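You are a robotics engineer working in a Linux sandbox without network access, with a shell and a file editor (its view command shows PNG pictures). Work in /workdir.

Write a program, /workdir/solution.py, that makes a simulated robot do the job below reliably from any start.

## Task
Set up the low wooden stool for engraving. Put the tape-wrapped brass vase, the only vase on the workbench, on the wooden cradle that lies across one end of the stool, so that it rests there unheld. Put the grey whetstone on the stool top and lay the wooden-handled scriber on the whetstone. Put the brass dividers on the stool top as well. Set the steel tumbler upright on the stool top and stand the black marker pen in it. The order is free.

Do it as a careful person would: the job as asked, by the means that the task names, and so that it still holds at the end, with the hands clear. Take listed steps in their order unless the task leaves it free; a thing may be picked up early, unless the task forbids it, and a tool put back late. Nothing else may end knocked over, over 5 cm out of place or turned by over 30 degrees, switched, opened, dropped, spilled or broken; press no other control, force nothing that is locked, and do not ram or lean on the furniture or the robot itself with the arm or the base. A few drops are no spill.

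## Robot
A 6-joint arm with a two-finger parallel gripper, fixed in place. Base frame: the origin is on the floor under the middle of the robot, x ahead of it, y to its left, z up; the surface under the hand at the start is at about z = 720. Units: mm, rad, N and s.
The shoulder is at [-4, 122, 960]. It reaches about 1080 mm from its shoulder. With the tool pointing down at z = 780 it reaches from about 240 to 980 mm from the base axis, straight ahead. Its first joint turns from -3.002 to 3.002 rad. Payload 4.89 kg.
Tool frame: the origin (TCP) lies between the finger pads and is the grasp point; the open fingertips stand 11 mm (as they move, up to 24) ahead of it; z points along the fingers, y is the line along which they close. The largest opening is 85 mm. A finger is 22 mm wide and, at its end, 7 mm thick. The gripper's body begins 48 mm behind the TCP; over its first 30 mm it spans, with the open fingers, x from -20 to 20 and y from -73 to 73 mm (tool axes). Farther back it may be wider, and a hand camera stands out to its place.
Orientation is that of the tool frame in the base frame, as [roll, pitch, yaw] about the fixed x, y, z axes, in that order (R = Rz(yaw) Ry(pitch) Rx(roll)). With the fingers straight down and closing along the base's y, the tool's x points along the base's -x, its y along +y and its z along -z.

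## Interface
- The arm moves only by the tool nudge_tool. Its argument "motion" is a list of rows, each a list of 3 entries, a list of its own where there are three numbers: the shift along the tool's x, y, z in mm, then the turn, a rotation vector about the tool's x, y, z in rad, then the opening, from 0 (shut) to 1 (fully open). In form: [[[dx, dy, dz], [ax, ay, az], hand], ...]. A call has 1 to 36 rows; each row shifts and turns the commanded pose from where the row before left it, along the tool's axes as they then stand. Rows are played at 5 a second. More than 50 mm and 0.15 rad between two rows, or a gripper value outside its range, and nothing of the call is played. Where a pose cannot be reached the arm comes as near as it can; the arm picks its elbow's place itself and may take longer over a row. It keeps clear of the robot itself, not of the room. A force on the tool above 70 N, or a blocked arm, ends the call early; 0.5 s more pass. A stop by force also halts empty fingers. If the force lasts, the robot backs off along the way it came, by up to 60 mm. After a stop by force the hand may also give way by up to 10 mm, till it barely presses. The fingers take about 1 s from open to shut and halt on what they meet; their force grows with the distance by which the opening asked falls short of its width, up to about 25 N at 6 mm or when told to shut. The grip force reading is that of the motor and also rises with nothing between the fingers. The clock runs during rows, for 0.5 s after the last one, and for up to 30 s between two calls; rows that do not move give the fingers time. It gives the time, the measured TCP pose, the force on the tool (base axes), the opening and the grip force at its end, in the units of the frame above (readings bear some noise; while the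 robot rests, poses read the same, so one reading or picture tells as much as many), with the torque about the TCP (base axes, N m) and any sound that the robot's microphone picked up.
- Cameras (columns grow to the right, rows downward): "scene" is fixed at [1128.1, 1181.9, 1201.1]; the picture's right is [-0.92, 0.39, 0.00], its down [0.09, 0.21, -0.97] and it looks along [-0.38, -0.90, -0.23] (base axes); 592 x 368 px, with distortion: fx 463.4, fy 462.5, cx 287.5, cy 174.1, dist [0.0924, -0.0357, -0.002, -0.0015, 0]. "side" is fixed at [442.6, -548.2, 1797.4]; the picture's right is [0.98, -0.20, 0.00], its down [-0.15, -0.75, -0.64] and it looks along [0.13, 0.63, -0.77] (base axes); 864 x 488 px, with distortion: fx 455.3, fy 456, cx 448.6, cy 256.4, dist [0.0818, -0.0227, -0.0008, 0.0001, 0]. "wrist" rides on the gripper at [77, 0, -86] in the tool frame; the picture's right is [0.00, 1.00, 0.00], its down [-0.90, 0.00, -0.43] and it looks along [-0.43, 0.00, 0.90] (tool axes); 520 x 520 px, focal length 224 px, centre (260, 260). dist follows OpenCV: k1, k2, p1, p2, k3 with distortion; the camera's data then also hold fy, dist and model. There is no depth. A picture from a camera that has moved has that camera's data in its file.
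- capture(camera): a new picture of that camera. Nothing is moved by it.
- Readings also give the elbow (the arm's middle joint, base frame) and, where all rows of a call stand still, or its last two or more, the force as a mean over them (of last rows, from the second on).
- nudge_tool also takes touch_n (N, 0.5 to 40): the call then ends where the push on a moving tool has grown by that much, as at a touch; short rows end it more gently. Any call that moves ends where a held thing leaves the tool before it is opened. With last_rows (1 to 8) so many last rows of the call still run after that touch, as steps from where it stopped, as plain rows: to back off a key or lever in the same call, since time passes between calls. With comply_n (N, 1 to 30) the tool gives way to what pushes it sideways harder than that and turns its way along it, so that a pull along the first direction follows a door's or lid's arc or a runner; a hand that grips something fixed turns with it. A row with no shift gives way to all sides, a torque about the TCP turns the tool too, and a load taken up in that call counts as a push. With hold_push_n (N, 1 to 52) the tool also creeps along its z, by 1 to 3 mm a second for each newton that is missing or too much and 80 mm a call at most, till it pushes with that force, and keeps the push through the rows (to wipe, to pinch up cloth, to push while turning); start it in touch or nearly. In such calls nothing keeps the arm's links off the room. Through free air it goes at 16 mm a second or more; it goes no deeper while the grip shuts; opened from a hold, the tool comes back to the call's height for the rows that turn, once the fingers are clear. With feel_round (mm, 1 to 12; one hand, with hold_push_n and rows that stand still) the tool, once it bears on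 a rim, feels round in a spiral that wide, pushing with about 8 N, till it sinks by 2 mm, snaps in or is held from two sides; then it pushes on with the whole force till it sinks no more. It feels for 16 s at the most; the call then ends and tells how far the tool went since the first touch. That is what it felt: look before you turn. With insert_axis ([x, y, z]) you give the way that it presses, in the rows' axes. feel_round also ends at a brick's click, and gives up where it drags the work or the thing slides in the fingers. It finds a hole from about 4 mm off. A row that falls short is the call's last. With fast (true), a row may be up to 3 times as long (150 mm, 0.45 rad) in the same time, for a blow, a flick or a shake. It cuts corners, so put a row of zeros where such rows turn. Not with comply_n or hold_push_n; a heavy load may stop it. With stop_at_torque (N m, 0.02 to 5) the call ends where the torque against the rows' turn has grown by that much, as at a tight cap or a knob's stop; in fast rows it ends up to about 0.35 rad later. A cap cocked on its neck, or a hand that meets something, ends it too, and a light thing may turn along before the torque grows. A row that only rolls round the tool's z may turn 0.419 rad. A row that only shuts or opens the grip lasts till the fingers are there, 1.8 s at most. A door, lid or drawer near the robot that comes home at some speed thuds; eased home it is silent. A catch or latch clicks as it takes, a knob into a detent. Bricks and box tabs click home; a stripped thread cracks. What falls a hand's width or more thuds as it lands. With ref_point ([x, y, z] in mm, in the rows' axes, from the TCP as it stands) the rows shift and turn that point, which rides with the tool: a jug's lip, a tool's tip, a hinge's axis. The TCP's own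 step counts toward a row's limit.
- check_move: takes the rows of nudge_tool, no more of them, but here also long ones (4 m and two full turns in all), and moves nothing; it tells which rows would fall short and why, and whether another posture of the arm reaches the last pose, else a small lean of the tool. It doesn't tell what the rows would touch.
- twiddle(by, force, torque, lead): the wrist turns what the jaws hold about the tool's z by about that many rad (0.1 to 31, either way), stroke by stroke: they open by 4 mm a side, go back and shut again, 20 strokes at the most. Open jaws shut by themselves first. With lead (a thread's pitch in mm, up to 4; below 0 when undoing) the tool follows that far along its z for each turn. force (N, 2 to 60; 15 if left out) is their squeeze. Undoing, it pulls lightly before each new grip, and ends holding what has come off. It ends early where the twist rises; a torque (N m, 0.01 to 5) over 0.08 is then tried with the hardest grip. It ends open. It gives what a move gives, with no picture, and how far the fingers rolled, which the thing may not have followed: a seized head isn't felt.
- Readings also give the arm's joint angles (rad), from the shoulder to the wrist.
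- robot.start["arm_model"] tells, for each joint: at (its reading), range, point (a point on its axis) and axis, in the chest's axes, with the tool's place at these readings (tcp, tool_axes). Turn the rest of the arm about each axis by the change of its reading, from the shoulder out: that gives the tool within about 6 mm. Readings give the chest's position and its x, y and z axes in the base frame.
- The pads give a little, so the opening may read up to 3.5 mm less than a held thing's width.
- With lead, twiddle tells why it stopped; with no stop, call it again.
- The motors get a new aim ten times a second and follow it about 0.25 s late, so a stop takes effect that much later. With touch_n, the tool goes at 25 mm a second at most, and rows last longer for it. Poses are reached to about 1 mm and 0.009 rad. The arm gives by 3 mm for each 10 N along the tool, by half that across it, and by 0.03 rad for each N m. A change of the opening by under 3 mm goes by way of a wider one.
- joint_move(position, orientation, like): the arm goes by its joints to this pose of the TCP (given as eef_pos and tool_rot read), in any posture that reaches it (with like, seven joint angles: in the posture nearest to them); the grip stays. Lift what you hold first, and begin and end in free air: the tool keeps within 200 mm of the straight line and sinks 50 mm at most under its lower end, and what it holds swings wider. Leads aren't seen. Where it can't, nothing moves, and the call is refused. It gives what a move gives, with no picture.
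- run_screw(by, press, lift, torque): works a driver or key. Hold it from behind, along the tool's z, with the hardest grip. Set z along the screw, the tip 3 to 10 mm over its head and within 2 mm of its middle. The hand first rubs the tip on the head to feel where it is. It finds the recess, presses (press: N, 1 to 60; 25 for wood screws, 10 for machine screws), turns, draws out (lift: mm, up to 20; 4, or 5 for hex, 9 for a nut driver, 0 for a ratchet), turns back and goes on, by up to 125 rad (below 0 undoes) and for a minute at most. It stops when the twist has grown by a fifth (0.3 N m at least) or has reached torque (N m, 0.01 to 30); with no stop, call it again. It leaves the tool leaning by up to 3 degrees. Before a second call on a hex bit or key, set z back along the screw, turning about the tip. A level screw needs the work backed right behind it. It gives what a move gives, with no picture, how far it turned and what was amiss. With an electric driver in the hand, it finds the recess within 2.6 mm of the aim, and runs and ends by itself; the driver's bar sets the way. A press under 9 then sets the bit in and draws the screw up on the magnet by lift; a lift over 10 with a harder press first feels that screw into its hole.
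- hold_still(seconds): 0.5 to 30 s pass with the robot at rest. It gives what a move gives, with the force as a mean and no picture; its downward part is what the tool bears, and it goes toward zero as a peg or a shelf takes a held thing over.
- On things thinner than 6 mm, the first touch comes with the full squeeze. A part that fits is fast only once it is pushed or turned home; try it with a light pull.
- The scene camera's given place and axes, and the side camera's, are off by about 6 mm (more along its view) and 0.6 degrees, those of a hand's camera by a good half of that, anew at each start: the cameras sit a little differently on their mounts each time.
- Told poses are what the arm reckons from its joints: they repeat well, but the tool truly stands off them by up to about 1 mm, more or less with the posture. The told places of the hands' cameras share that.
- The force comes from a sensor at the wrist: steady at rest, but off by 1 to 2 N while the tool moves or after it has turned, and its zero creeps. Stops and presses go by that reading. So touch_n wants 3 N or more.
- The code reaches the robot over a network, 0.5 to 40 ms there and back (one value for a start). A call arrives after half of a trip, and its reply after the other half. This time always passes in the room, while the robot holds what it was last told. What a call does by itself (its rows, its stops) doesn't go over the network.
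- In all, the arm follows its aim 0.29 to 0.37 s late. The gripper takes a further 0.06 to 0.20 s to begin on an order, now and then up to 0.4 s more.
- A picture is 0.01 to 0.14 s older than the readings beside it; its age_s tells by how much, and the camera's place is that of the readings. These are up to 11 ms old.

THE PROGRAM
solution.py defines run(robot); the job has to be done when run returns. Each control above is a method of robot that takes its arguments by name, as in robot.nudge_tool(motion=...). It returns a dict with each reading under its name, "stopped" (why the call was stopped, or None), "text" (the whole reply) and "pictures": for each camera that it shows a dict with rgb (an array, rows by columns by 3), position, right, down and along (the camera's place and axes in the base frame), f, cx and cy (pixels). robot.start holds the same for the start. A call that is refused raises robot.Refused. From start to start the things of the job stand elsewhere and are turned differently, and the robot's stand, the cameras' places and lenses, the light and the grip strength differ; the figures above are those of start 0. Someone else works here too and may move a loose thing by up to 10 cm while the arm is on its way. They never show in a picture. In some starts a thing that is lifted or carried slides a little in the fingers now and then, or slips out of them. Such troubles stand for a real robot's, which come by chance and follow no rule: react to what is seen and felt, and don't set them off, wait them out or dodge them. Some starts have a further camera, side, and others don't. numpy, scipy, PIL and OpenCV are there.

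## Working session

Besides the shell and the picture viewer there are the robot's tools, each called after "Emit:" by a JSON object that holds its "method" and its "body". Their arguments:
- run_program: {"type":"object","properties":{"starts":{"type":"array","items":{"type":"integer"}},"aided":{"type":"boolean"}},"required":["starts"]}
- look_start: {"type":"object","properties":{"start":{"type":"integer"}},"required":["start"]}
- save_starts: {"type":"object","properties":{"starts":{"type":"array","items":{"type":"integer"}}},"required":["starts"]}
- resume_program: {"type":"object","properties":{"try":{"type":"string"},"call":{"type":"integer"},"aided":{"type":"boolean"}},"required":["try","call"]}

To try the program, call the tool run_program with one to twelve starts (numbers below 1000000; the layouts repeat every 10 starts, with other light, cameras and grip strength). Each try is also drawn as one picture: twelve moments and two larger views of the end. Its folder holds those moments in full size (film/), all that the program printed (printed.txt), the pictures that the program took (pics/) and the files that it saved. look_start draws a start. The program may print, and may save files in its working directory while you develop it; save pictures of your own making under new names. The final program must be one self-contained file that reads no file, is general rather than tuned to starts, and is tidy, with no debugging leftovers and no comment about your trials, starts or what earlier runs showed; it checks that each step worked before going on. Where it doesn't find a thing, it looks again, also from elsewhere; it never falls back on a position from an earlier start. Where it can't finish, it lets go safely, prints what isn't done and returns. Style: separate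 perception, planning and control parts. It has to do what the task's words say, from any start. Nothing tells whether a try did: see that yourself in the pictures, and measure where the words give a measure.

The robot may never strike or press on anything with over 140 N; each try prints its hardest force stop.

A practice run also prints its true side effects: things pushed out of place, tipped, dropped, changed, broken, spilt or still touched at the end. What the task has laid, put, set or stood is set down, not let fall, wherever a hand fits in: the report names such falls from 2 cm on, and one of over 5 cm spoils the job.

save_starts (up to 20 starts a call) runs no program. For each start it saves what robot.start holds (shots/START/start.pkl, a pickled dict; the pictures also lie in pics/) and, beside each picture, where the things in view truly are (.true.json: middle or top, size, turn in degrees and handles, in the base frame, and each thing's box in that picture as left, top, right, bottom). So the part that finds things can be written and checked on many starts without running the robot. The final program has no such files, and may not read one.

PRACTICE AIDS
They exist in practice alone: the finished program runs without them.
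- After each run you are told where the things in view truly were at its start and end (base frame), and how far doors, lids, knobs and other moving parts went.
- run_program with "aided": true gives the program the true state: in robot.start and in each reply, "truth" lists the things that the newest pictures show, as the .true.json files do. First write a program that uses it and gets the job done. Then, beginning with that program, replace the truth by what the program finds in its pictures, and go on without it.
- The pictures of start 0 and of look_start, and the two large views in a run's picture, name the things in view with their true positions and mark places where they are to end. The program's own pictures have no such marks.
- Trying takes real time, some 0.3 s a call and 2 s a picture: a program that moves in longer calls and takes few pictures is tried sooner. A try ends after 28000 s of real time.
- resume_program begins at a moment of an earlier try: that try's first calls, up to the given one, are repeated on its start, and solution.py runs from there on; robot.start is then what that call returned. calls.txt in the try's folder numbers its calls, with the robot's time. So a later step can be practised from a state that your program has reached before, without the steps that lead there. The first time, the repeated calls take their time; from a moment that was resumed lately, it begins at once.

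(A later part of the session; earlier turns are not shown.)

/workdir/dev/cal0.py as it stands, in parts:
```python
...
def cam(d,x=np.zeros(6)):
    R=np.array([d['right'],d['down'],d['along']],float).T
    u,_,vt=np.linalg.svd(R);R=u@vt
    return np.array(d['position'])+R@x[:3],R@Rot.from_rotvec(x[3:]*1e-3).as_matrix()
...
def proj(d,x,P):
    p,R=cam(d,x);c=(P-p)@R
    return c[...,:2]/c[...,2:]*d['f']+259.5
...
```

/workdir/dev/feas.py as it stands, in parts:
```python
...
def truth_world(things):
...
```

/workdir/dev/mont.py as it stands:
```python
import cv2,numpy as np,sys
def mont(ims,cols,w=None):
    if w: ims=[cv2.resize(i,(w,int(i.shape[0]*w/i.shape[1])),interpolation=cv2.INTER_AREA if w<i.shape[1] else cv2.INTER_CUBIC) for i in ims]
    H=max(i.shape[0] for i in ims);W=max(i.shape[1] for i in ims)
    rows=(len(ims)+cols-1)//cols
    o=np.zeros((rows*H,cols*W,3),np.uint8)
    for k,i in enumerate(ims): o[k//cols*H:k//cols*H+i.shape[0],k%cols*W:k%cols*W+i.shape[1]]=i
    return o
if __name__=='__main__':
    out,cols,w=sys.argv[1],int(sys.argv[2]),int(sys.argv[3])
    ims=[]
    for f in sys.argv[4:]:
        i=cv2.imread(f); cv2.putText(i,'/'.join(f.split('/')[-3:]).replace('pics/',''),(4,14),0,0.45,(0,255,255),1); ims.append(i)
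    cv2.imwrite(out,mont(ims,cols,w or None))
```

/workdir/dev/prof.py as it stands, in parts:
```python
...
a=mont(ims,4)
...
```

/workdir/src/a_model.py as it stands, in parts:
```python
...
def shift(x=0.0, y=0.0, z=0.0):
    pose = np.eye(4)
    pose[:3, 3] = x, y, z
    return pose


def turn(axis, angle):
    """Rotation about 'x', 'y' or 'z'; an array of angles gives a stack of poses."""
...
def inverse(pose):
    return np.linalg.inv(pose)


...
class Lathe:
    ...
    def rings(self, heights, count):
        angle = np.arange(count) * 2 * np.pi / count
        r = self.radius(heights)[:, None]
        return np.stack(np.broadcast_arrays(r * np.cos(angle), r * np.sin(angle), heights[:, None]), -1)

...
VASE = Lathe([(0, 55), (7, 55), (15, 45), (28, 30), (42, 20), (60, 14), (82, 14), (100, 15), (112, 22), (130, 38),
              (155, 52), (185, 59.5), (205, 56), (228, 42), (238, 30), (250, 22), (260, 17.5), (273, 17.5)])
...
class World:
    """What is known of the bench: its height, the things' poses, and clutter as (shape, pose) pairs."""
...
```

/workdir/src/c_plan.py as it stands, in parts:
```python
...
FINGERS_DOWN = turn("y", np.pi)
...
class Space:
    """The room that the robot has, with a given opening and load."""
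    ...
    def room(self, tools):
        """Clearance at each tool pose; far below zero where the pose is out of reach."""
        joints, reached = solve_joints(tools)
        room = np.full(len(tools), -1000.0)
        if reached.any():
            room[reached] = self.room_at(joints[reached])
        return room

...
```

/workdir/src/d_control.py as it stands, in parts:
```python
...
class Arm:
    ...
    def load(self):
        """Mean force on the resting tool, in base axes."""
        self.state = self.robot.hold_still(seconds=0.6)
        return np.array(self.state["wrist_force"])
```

View /workdir/tmp/a.png

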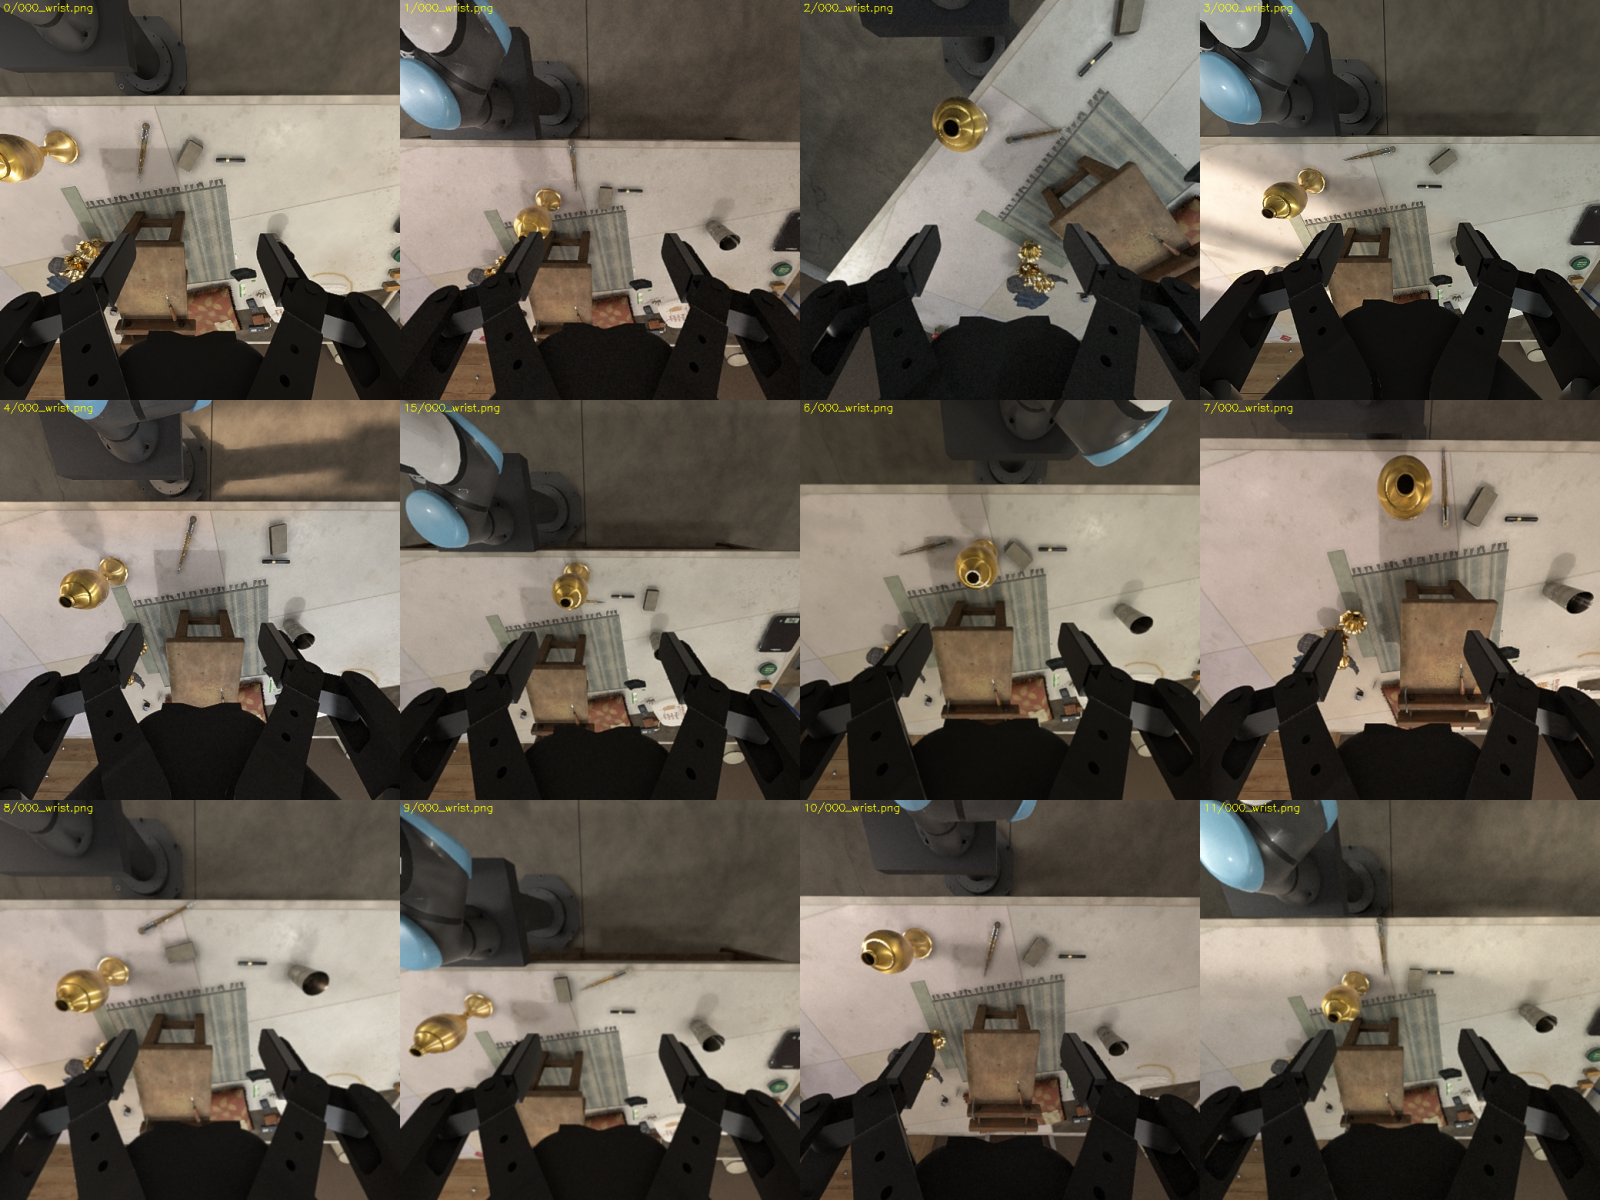

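```bash
cd /workdir; cat dev/feas.py; cat dev/summ.py | head -20
```

```text
import sys,glob,json,time
src=open('src/a_model.py').read()+open('src/c_plan.py').read()
exec(src)
np.set_printoptions(precision=2,suppress=True,linewidth=220)
def truth_world(things):
    w=World()
    for t in things:
        n=t['name'];c=t.get('centre',t.get('top'));y=np.radians(t['yaw'])
        if 'brass vase' in n: w.poses['vase']=shift(c[0],c[1],c[2]-136.5)
        elif 'tumbler' in n: w.poses['tumbler']=shift(c[0],c[1],c[2]-61)
        elif 'stool top' in n: w.poses['stool']=shift(*c)@turn('z',y-np.pi/2)@shift(66)
        elif 'vase cradle' in n: w.poses['cradle']=shift(*c)@turn('z',y-np.pi/2)@shift(-21,-2,19)
        elif 'whetstone' in n: w.poses['whetstone']=shift(*c)@turn('z',y+np.pi/2)
    return w
def load(s):
    T={}
    for f in glob.glob(f'shots/{s}/pics/*.true.json'):
        for t in json.load(open(f))['things']: T[t['name']]=t
    return list(T.values())
if __name__=='__main__':
  q=np.array([0.483,-0.15,1.407,1.257,1.571,0.483]);T=arm_frames(q)[-1];print(T,solve_joints(T))
  yaws=np.radians(np.arange(-180,180,15))
  for s in (0,1,2,3,4,15,6,7,8,9):
    w=truth_world(load(s));print('==',s,w.poses['vase'][:2,3])
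    for h,th,ahead in ((72,22,10),(72,15,10),(272,35,8),(272,25,8)):
        G=turn('z',yaws)@shift(z=h)@turn('y',-np.radians(90-th))@FINGERS_DOWN@shift(z=-ahead)
        sp=Space(w,60,touching=('vase',))
        P=w.poses['vase']@G
        pre=w.poses['vase']@turn('z',yaws)@shift(-90,0,h+(20 if h<100 else 40))@turn('y',-np.radians(90-th))@FINGERS_DOWN@shift(z=-ahead)
        r=np.minimum(np.minimum(sp.room(P),sp.room(pre)),sp.room(shift(z=60)@P))
        print(h,th,'pick ',' '.join('%3d'%v if v>-9 else '  .' for v in r))
        w2=World(poses=dict(w.poses));w2.poses['vase']=shift(*w.poses['cradle'][:3,3]);sp=Space(w2,60,touching=('vase',))
        P=w2.poses['vase']@G;w3=World(poses=dict(w.poses));r=np.minimum(sp.room(P),Space(w3,60,touching=('vase',)).room(shift(z=30)@P))
        print(h,th,'place',' '.join('%3d'%v if v>-9 else '  .' for v in r))
import json,glob,pickle,sys
for s in range(20):
    try: d=pickle.load(open(f'shots/{s}/start.pkl','rb'))
    except: continue
    print('==',s,d['eef_pos'],d['tool_rot'],d['chest position'],list(d['pictures']), [d['pictures'][c]['position'].round().tolist() for c in d['pictures']],[d['pictures'][c]['rgb'].shape[:2] for c in d['pictures']], d['pictures']['wrist']['f'])
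    T={}
    for f in glob.glob(f'shots/{s}/pics/*.true.json'):
        for t in json.load(open(f))['things']: T[t['name']]=t
    for n in sorted(T):
        t=T[n]; print('   ',n[:16].ljust(16),t.get('centre',t.get('top')),t['size'],t['yaw'],t.get('tilt'),t.get('foot_top_z'))
```

```bash
cd /workdir; python - <<'E'
import pickle,cv2,sys,numpy as np
sys.path.insert(0,'dev');from mont import mont
ims=[]
for r in ('011_start0','011_start1'):
    L=pickle.load(open(f'runs/{r}/log.pkl','rb'))
    print([(i,d['tag']) for i,d in enumerate(L)])
L=pickle.load(open(f'runs/011_start0/log.pkl','rb'))
L1=pickle.load(open(f'runs/011_start1/log.pkl','rb'))
ims=[d['rgb'][...,::-1] for d in L[:6]]+[d['rgb'][...,::-1] for d in L1[:6]]
cv2.imwrite('tmp/a.png',mont(ims,4,440))
E
```

```text
[(0, 'vase'), (1, 'vase'), (2, 'vase'), (3, 'vase'), (4, 'vase'), (5, 'vase'), (6, 'whetstone'), (7, 'whetstone'), (8, 'whetstone'), (9, 'whetstone'), (10, 'whetstone'), (11, 'whetstone'), (12, 'scriber'), (13, 'scriber'), (14, 'scriber'), (15, 'scriber'), (16, 'scriber'), (17, 'scriber'), (18, 'dividers'), (19, 'dividers'), (20, 'dividers'), (21, 'vase'), (22, 'tumbler'), (23, 'tumbler'), (24, 'tumbler'), (25, 'tumbler'), (26, 'tumbler'), (27, 'tumbler'), (28, 'pen'), (29, 'pen'), (30, 'pen'), (31, 'pen'), (32, 'pen'), (33, 'pen'), (34, 'tumbler')]
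[(0, 'vase'), (1, 'vase'), (2, 'vase'), (3, 'vase'), (4, 'whetstone'), (5, 'whetstone'), (6, 'whetstone'), (7, 'whetstone'), (8, 'whetstone'), (9, 'whetstone'), (10, 'scriber'), (11, 'scriber'), (12, 'scriber'), (13, 'scriber'), (14, 'scriber'), (15, 'scriber'), (16, 'dividers'), (17, 'dividers'), (18, 'dividers'), (19, 'dividers'), (20, 'dividers'), (21, 'dividers'), (22, 'tumbler'), (23, 'tumbler'), (24, 'tumbler'), (25, 'tumbler'), (26, 'tumbler'), (27, 'tumbler'), (28, 'pen'), (29, 'pen'), (30, 'pen'), (31, 'pen'), (32, 'pen'), (33, 'pen'), (34, 'tumbler')]
```

View /workdir/tmp/a.png

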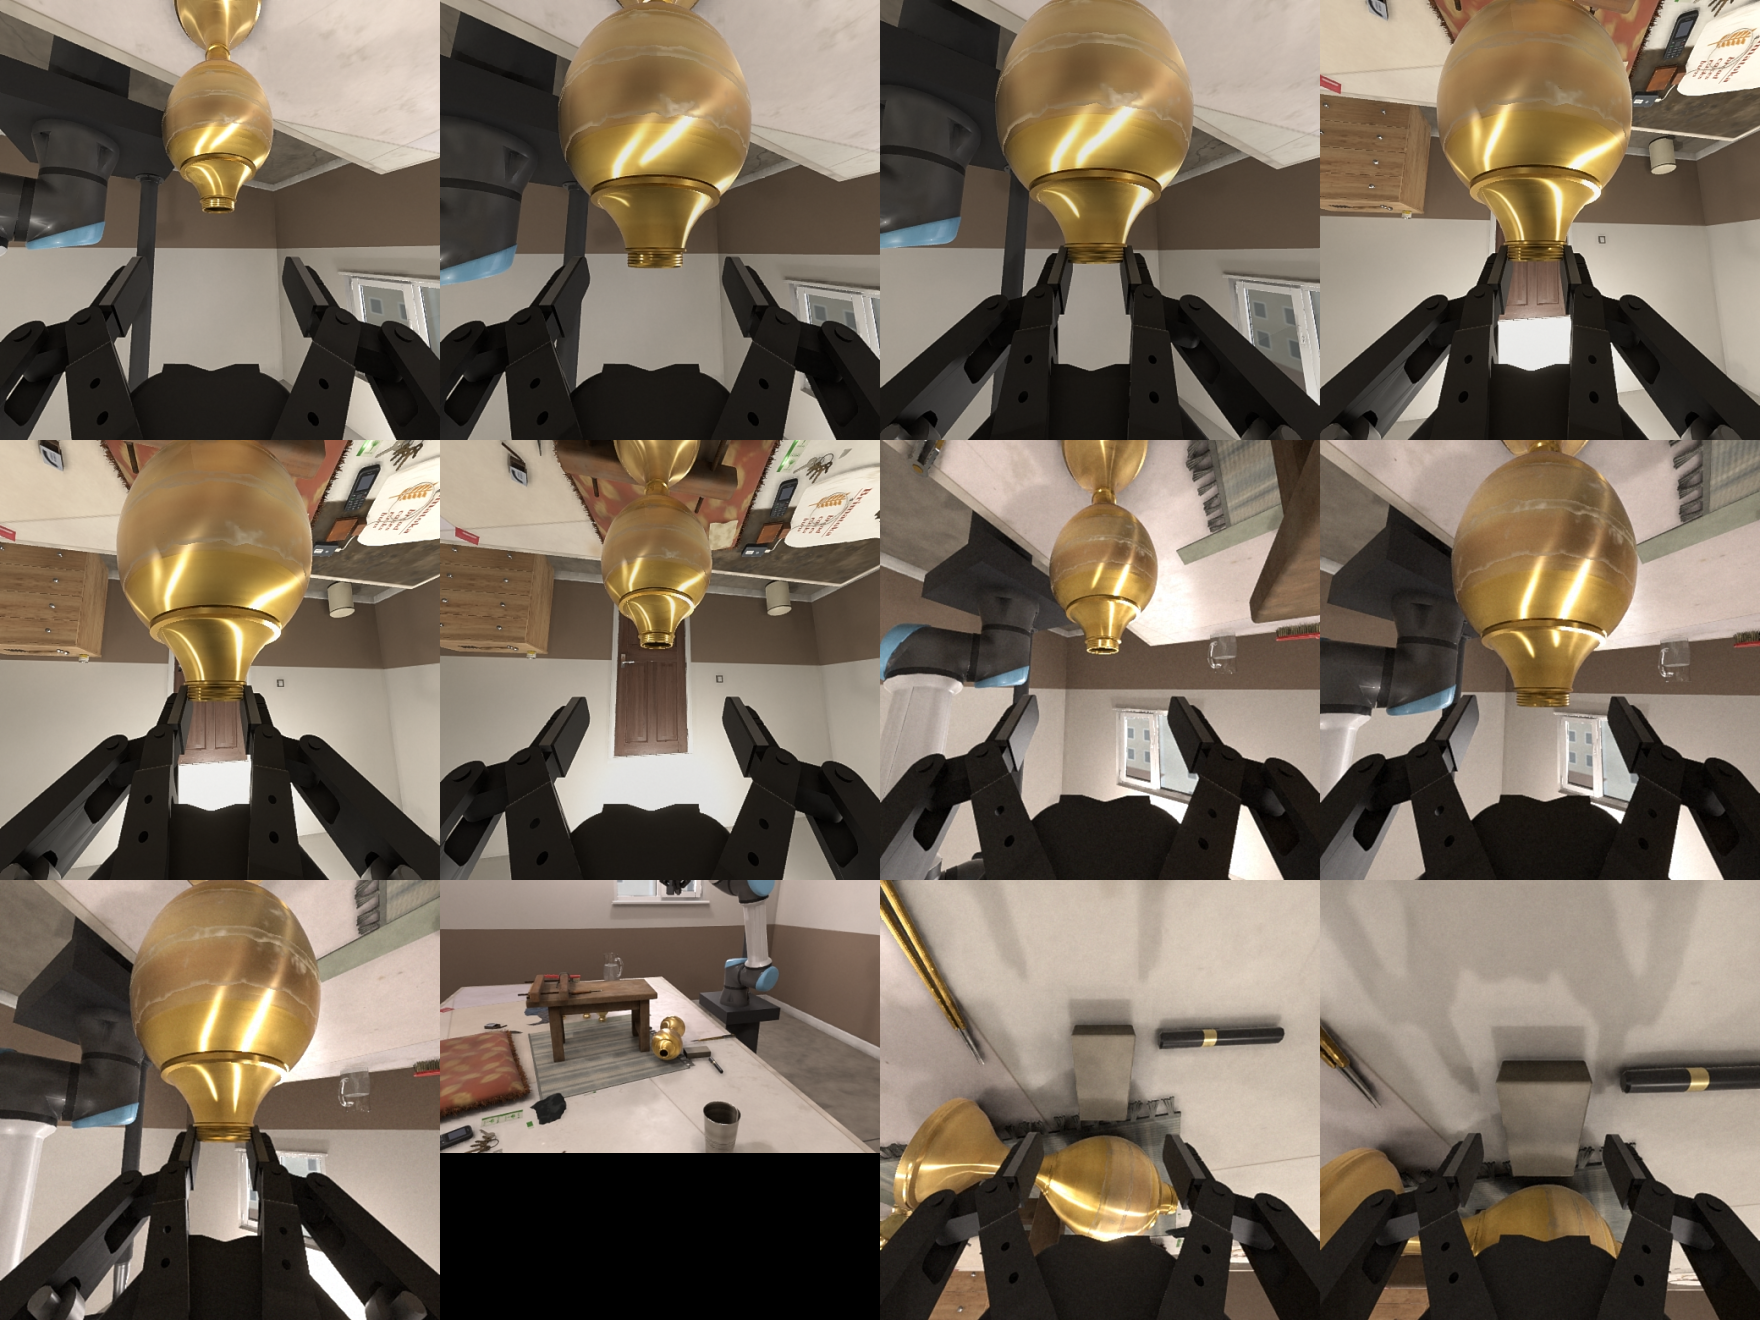

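```bash
cd /workdir; cat > dev/prof2.py <<'E'
import pickle,cv2,sys,numpy as np
sys.path.insert(0,'dev');from mont import mont
from cal0 import *
exec(open('src/a_model.py').read())
L=pickle.load(open('runs/002_start0/log.pkl','rb'));print([d['tag'] for d in L])
x=np.load('tmp/x0.npy');print(x)
L0=pickle.load(open('runs/011_start0/log.pkl','rb'))
ims=[]
for d in [l for l in L if 'vase' in l['tag']]+L0[:1]:
    p,R=cam(d,x);c=np.array([374,-169,720.]);w=(c-p);w[2]=0;w=w/np.linalg.norm(w);u=np.array([-w[1],w[0],0])
    im=cv2.resize(d['rgb'][...,::-1],None,fx=4,fy=4,interpolation=cv2.INTER_CUBIC)
    P=proj(d,x,VASE.rings(np.arange(0,274,10.),60)+c)
    for k,r in enumerate(P):
        for q in r[::2]: cv2.circle(im,tuple(int(v) for v in (q+.5)*4),0,(255,0,0) if k%5 else (0,0,255),-1)
    m=((P.reshape(-1,2).mean(0)+.5)*4).astype(int)
    im=cv2.copyMakeBorder(im,600,600,600,600,0)[m[1]+100:m[1]+1100,m[0]+300:m[0]+900]
    ims.append(im)
cv2.imwrite('tmp/a.png',mont(ims,3))
E
python dev/prof2.py; cat dev/prof.py | head -40
```

```text
['stool', 'cradle', 'cradle2', 'scriber', 'stoolhi', 'tumb', 'tumb2', 'pen', 'pen2', 'stone', 'div', 'vase', 'vase2']
[ 2.387 -2.869  1.233 -1.24  -3.998  1.414]
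import sys,pickle,time;sys.path.insert(0,'dev')
from cal0 import *
import cal0
from mont import mont
def projd(d,x,P):
    p,R=cam(d,x);c=(P-p)@R;u=c[...,:2]/c[...,2:]
    if 'dist' in d:
        k1,k2,p1,p2,k3=d['dist'];r2=(u**2).sum(-1,keepdims=True)
        u=u*(1+k1*r2+k2*r2*r2)
    return u*[d['f'],d.get('fy',d['f'])]+[d['cx']-.5,d['cy']-.5]
cal0.proj=projd
def side(d,x,c,nu=400,nv=700,res=.45):
    v=np.array(c,float)-d['position'];v[2]=0;v=unit(v)
    return ortho(d,x,c,[v[1],-v[0],0],[0,0,-1],nu,nv,res)
S=lambda s,c:pickle.load(open(f'shots/{s}/start.pkl','rb'))['pictures'][c]
z=np.zeros(6)
L=pickle.load(open('runs/002_start0/log.pkl','rb'));D={d['tag']:d for d in L};x=np.load('tmp/x0.npy')
ims=[side(S(7,'scene'),z,[315,84,870]),side(S(18,'scene'),z,[452,11,870]),side(S(0,'scene'),z,[374,-169,870]),side(D['tumb2'],x,[772,630,770],400,700,.3)]
a=mont(ims,4)
b=ortho(S(4,'scene'),z,[830,196+117,870],[-1,0,0],[0,0,-1],1600,760,.45)
cv2.imwrite('tmp/a.png',np.vstack([a,b]))
```

View /workdir/tmp/a.png

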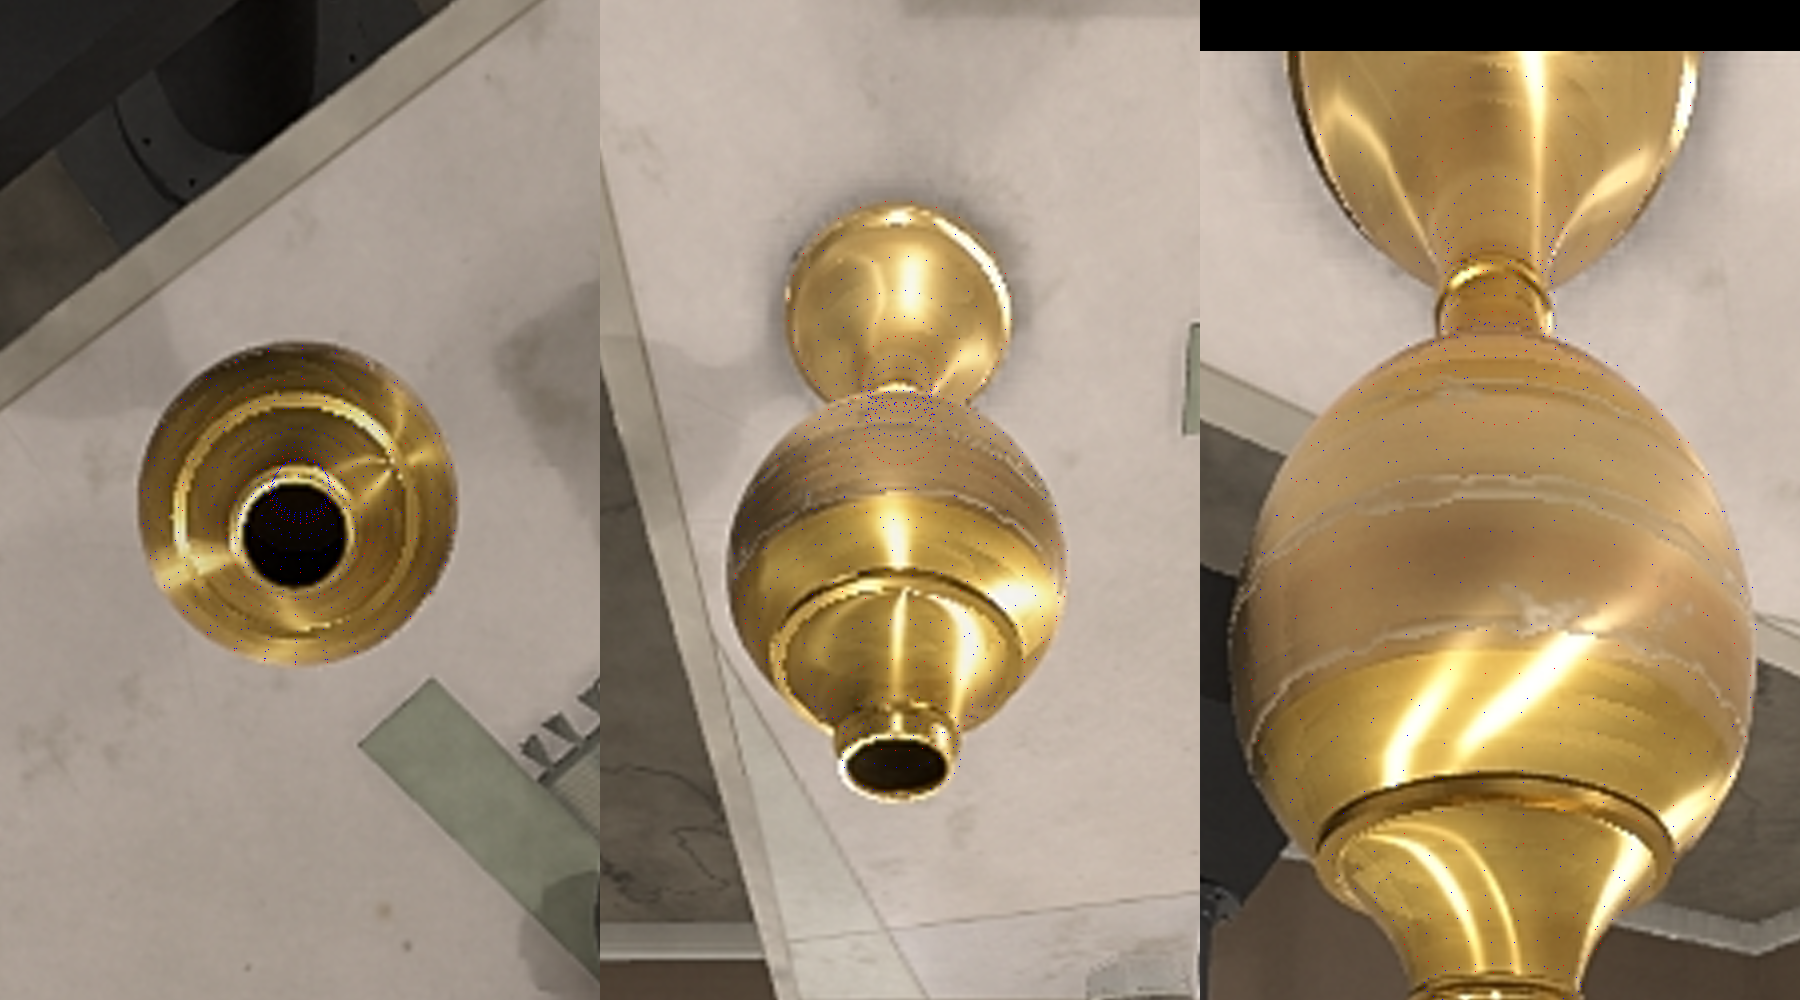

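```bash
cd /workdir; cat > dev/feas2.py <<'E'
import sys;sys.path.insert(0,'dev')
from feas import *
yaws=np.radians(np.arange(-180,180,10))
for s in (0,1,2,3,4,15,6,7,8,9):
    w=truth_world(load(s));print('==',s,w.poses['vase'][:2,3])
    for h,th,ahead,f in ((70,25,8,0),(66,35,10,0),(64,42,10,0),(75,15,8,0),(75,8,10,np.pi)):
        G=turn('z',yaws)@shift(z=h)@turn('y',-np.radians(90-th))@turn('z',f)@FINGERS_DOWN@shift(z=-ahead)
        sp=Space(w,60,touching=('vase',))
        P=w.poses['vase']@G
        pre=w.poses['vase']@turn('z',yaws)@shift(-70,0,10)@inverse(turn('z',yaws))@G
        r=np.minimum(np.minimum(sp.room(P),sp.room(pre)),sp.room(shift(z=60)@P))
        print(h,th,'pick ',' '.join('%3d'%v if v>-9 else '  .' for v in r))
        w2=World(poses=dict(w.poses));w2.poses['vase']=shift(*w.poses['cradle'][:3,3]);sp=Space(w2,60,touching=('vase',))
        P=w2.poses['vase']@G;w3=World(poses=dict(w.poses));r=np.minimum(sp.room(P),Space(w3,60,touching=('vase',)).room(shift(z=30)@P))
        if s==0: print(h,th,'place',' '.join('%3d'%v if v>-9 else '  .' for v in r))
E
python dev/feas2.py; python dev/prof.py >/dev/null; python -c "
import cv2;i=cv2.imread('/workdir/tmp/a.png');cv2.imwrite('/workdir/tmp/a.png',i[:700,:1200])"
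```

```text
== 0 [ 374. -169.]
70 25 pick    .  -5  -5  -5   .   .   .  -5  -5  -5   .   .   .   .   .   .   .   .   .   .   .   .  -5  -5  -5   .   .   .   .   .   .   .   .   .   .   .
70 25 place   .   .   .   .   .   .   .   .   .   .   .   .   .   9   9   9   9   9   9   9   9   9   9   9   9   9   .   .   .   .   .   .   .   .   .   .
66 35 pick    .   .   .   .   .   .   .   .   .   .   .   .   .   .   .   .   .   .   .   .   .   .   .   .   .   .   .   .   .   .   .   .   .   .   .   .
66 35 place   .   .   .   .   .   .   .   .   .   .   .   .   .  -5  -5  -5  -5  -5  -5  -5  -5  -5  -5  -5  -5  -5   .   .   .   .   .   .   .   .   .   .
64 42 pick    .   .   .   .   .   .   .   .   .   .   .   .   .   .   .   .   .   .   .   .   .   .   .   .   .   .   .   .   .   .   .   .   .   .   .   .
64 42 place   .   .   .   .   .   .   .   .   .   .   .   .   .   .   .   .   .   .   .   .   .   .   .   .   .   .   .   .   .   .   .   .   .   .   .   .
75 15 pick    .   .   .   .   .   .   .   .   .   .   .   .   .   .   .   .   .   .   .   .   .   .   .   .   .   .   .   .   .   .   .   .   .   .   .   .
75 15 place   .   .   .   .   .   .   .   .   .   .   .   .   1   9  20  20  18  18  17  17  18  20  20   9   5   .   .   .   .   .   .   .   .   .   .   .
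75 8 pick    6   6   6   .   .   .   .   .   .   .   .   .   .   .   .   .   .   .   .   .   .   .   6   6   6   6   6   6   6   6   6   6   6   6   6   6
75 8 place   .   .   .   .   .   .   .   .   .   .   .   .   .   9   .   .   .   .   .   .   .   .   .  22  22   .   .   .   .   .   .   .   .   .   .   .
== 1 [417. 120.]
70 25 pick    .   .   .   .   .   .   .   .  -5   .   .   .  -5  -5  -5   .   .   .   .   .   .   .   .   .   .  -5  -5  -5  -5  -5   .   .   .   .   .   .
66 35 pick    .   .   .   .   .   .   .   .   .   .   .   .   .   .   .   .   .   .   .   .   .   .   .   .   .   .   .   .   .   .   .   .   .   .   .   .
64 42 pick    .   .   .   .   .   .   .   .   .   .   .   .   .   .   .   .   .   .   .   .   .   .   .   .   .   .   .   .   .   .   .   .   .   .   .   .
75 15 pick    .   .   .   .   .   .   .   .   .  -1   .   .   .   .   .   .   .   .   .   .   .   .   .   .   .   0   0   .   .   .   .   .   .   .   .   .
75 8 pick    .   .   .   .   .   .   .   .   .   .   .   .   .   .   .   .   .   .   .   .   .   .   .   .   6   6   6   6   6   6   6   6  -3   .   .   .
== 2 [377.  13.]
70 25 pick    .   .   .   .   .   .   .   .   .   .  -7  -5   .   .   .   .   .   .   .   .   .   .   .   .  -5  -5  -5   .   .   .   .   .   .   .   .   .
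66 35 pick    .   .   .   .   .   .   .   .   .   .   .   .   .   .   .   .   .   .   .   .   .   .   .   .   .   .   .   .   .   .   .   .   .   .   .   .
64 42 pick    .   .   .   .   .   .   .   .   .   .   .   .   .   .   .   .   .   .   .   .   .   .   .   .   .   .   .   .   .   .   .   .   .   .   .   .
75 15 pick    .   .   .   .   .   .   .   .  -8   .   .   .   .   .   .   .   .   .   .   .   .   .   .   .   .   .   .   .   .   .   .   .   .   .   .   .
75 8 pick    6   6   6   6   .   .   .   .   .   .   .   .   .   .   .   .   .   .   .   .   .   .   .   .   6   6   6   6   6   6   6   6   6   6   6   6
== 3 [346. -24.]
70 25 pick    .   .   .   .   .   .  -5   .   .   .  -5   .   .   .   .   .   .   .   .   .   .   .   .   .  -5   .   .   .   .   .   .   .   .   .   .   .
66 35 pick    .   .   .   .   .   .   .   .   .   .   .   .   .   .   .   .   .   .   .   .   .   .   .   .   .   .   .   .   .   .   .   .   .   .   .   .
64 42 pick    .   .   .   .   .   .   .   .   .   .   .   .   .   .   .   .   .   .   .   .   .   .   .   .   .   .   .   .   .   .   .   .   .   .   .   .
75 15 pick    .   .   .   .   .   .  -3   0   .   .   .   .   .   .   .   .   .   .   .   .   .   .   .   .   .   .   .   .   .   .   .   .   .   .   .   .
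75 8 pick    6   0   .   .   .   .   .   .   .   .   .   .   .   .   .   .   .   .   .   .   .   .   .   .   6   6   6   6   6   6   6   6   6   6   6   6
== 4 [ 459. -156.]
70 25 pick    .   .  -5  -5   .   .   .   .  -5  -5  -5  -5   .   .   .   .   .   .   .   .   .  -5  -5  -5  -5  -5  -5   .   .   .   .   .   .   .   .   .
66 35 pick    .   .   .   .   .   .   .   .   .   .   .   .   .   .   .   .   .   .   .   .   .   .   .   .   .   .   .   .   .   .   .   .   .   .   .   .
64 42 pick    .   .   .   .   .   .   .   .   .   .   .   .   .   .   .   .   .   .   .   .   .   .   .   .   .   .   .   .   .   .   .   .   .   .   .   .
75 15 pick    .   .   .   .   .   .   .   .   .   .   .   .   .   .   .   .   .   .   .   .   0   0   0   0   0   .   .   .   .   .   .   .   .   .   .   .
75 8 pick    6   6   6   6   .   .   .   .   .   .   .   .   .   .   .   .   .   .   .   .   .   6   6   6   6   6   6   6   6   6   6   6   6   6   6   6
== 15 [270. 268.]
70 25 pick    .   .   .   .   .   .   .   .   .  -5  -5  -5   .   .   .  -5  -5   .   .   .   .   .   .   .   .   .   .   .   .  -5  -5  -5  -5   .   .   .
66 35 pick    .   .   .   .   .   .   .   .   .   .   .   .   .   .   .   .   .   .   .   .   .   .   .   .   .   .   .   .   .   .   .   .   .   .   .   .
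64 42 pick    .   .   .   .   .   .   .   .   .   .   .   .   .   .   .   .   .   .   .   .   .   .   .   .   .   .   .   .   .   .   .   .   .   .   .   .
75 15 pick    .   .   .   .   .   .   .   .   .   .   .   0   0   .   .   .   .   .   .   .   .   .   .   .   .   .   .   .   .   .   .   .   .   .   .   .
75 8 pick    .   .   .   .   .  -3   6   6   6   6   6   6   .   .   .   .   .   .   .   .   .   .   .   .   .   .   .   .   6   6   6   6  -6   .   .   .
== 6 [ 438. -137.]
70 25 pick    .   .   .   .   .   .   .   .  -5  -5  -5  -5   .   .   .   .   .   .   .   .   .  -5  -5  -5  -5  -5  -5   .   .   .   .   .   .   .   .   .
66 35 pick    .   .   .   .   .   .   .   .   .   .   .   .   .   .   .   .   .   .   .   .   .   .   .   .   .   .   .   .   .   .   .   .   .   .   .   .
64 42 pick    .   .   .   .   .   .   .   .   .   .   .   .   .   .   .   .   .   .   .   .   .   .   .   .   .   .   .   .   .   .   .   .   .   .   .   .
75 15 pick    .   .   .   .   .   .   .   .   .   .   .   .   .   .   .   .   .   .   .   .   .   0   0   0   .   .   .   .   .   .   .   .   .   .   .   .
75 8 pick    .   .   .   .   .   .   .   .   .   .   .   .   .   .   .   .   .   .   .   .   .   6   6   6   6   6   6   6   6   6   6  -3   .   .   .   .
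== 7 [315.  84.]
70 25 pick    .   .   .   .   .   .  -5  -5  -5   .   .   .  -5   .   .   .   .   .   .   .   .   .   .   .   .   .   .   .   .   .   .   .   .   .   .   .
66 35 pick    .   .   .   .   .   .   .   .   .   .   .   .   .   .   .   .   .   .   .   .   .   .   .   .   .   .   .   .   .   .   .   .   .   .   .   .
64 42 pick    .   .   .   .   .   .   .   .   .   .   .   .   .   .   .   .   .   .   .   .   .   .   .   .   .   .   .   .   .   .   .   .   .   .   .   .
75 15 pick    .   .   .   .   .   .   .   .  -5   0   .   .   .   .   .   .   .   .   .   .   .   .   .   .   .   .   .   .   .   .   .   .   .   .   .   .
75 8 pick    .   .   .   .   .   .   .   6   6   .   .   .   .   .   .   .   .   .   .   .   .   .   .   .   .   .   6   6   6   6   6   6   6   6   6  -7
== 8 [452.  11.]
70 25 pick    .   .   .   .   .   .   .   .   .   .  -5  -5  -5  -5   .   .   .   .   .   .   .   .   .  -5  -5  -5  -5  -5  -5   .   .   .   .   .   .   .
66 35 pick    .   .   .   .   .   .   .   .   .   .   .   .   .   .   .   .   .   .   .   .   .   .   .   .   .   .   .   .   .   .   .   .   .   .   .   .
64 42 pick    .   .   .   .   .   .   .   .   .   .   .   .   .   .   .   .   .   .   .   .   .   .   .   .   .   .   .   .   .   .   .   .   .   .   .   .
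75 15 pick    .   .   .   .   .   .   .   .   .   .   .   .   .   .   .   .   .   .   .   .   .   .   .   0   0   0   .   .   .   .   .   .   .   .   .   .
75 8 pick    6   6   .   .   .   .   .   .   .   .   .   .   .   .   .   .   .   .   .   .   .   .   .   6   6   6   6   6   6   6   6   6   6   6   6   6
== 9 [ 344. -118.]
70 25 pick    .   .  -5  -5   .   .   .   .  -5  -5   .   .   .   .   .   .   .   .   .   .   .   .   .  -5  -5   .   .   .   .   .   .   .   .   .   .   .
66 35 pick    .   .   .   .   .   .   .   .   .   .   .   .   .   .   .   .   .   .   .   .   .   .   .   .   .   .   .   .   .   .   .   .   .   .   .   .
64 42 pick    .   .   .   .   .   .   .   .   .   .   .   .   .   .   .   .   .   .   .   .   .   .   .   .   .   .   .   .   .   .   .   .   .   .   .   .
75 15 pick    .   .   .   .   .   .   .   .   .   .   .   .   .   .   .   .   .   .   .   .   .   .   .   .   .   .   .   .   .   .   .   .   .   .   .   .
75 8 pick    6   6   6   .   .   .   .   .   .   .   .   .   .   .   .   .   .   .   .   .   .   .   .   6   6   6   6   6   6   6   6   6   6   6   6   6
```

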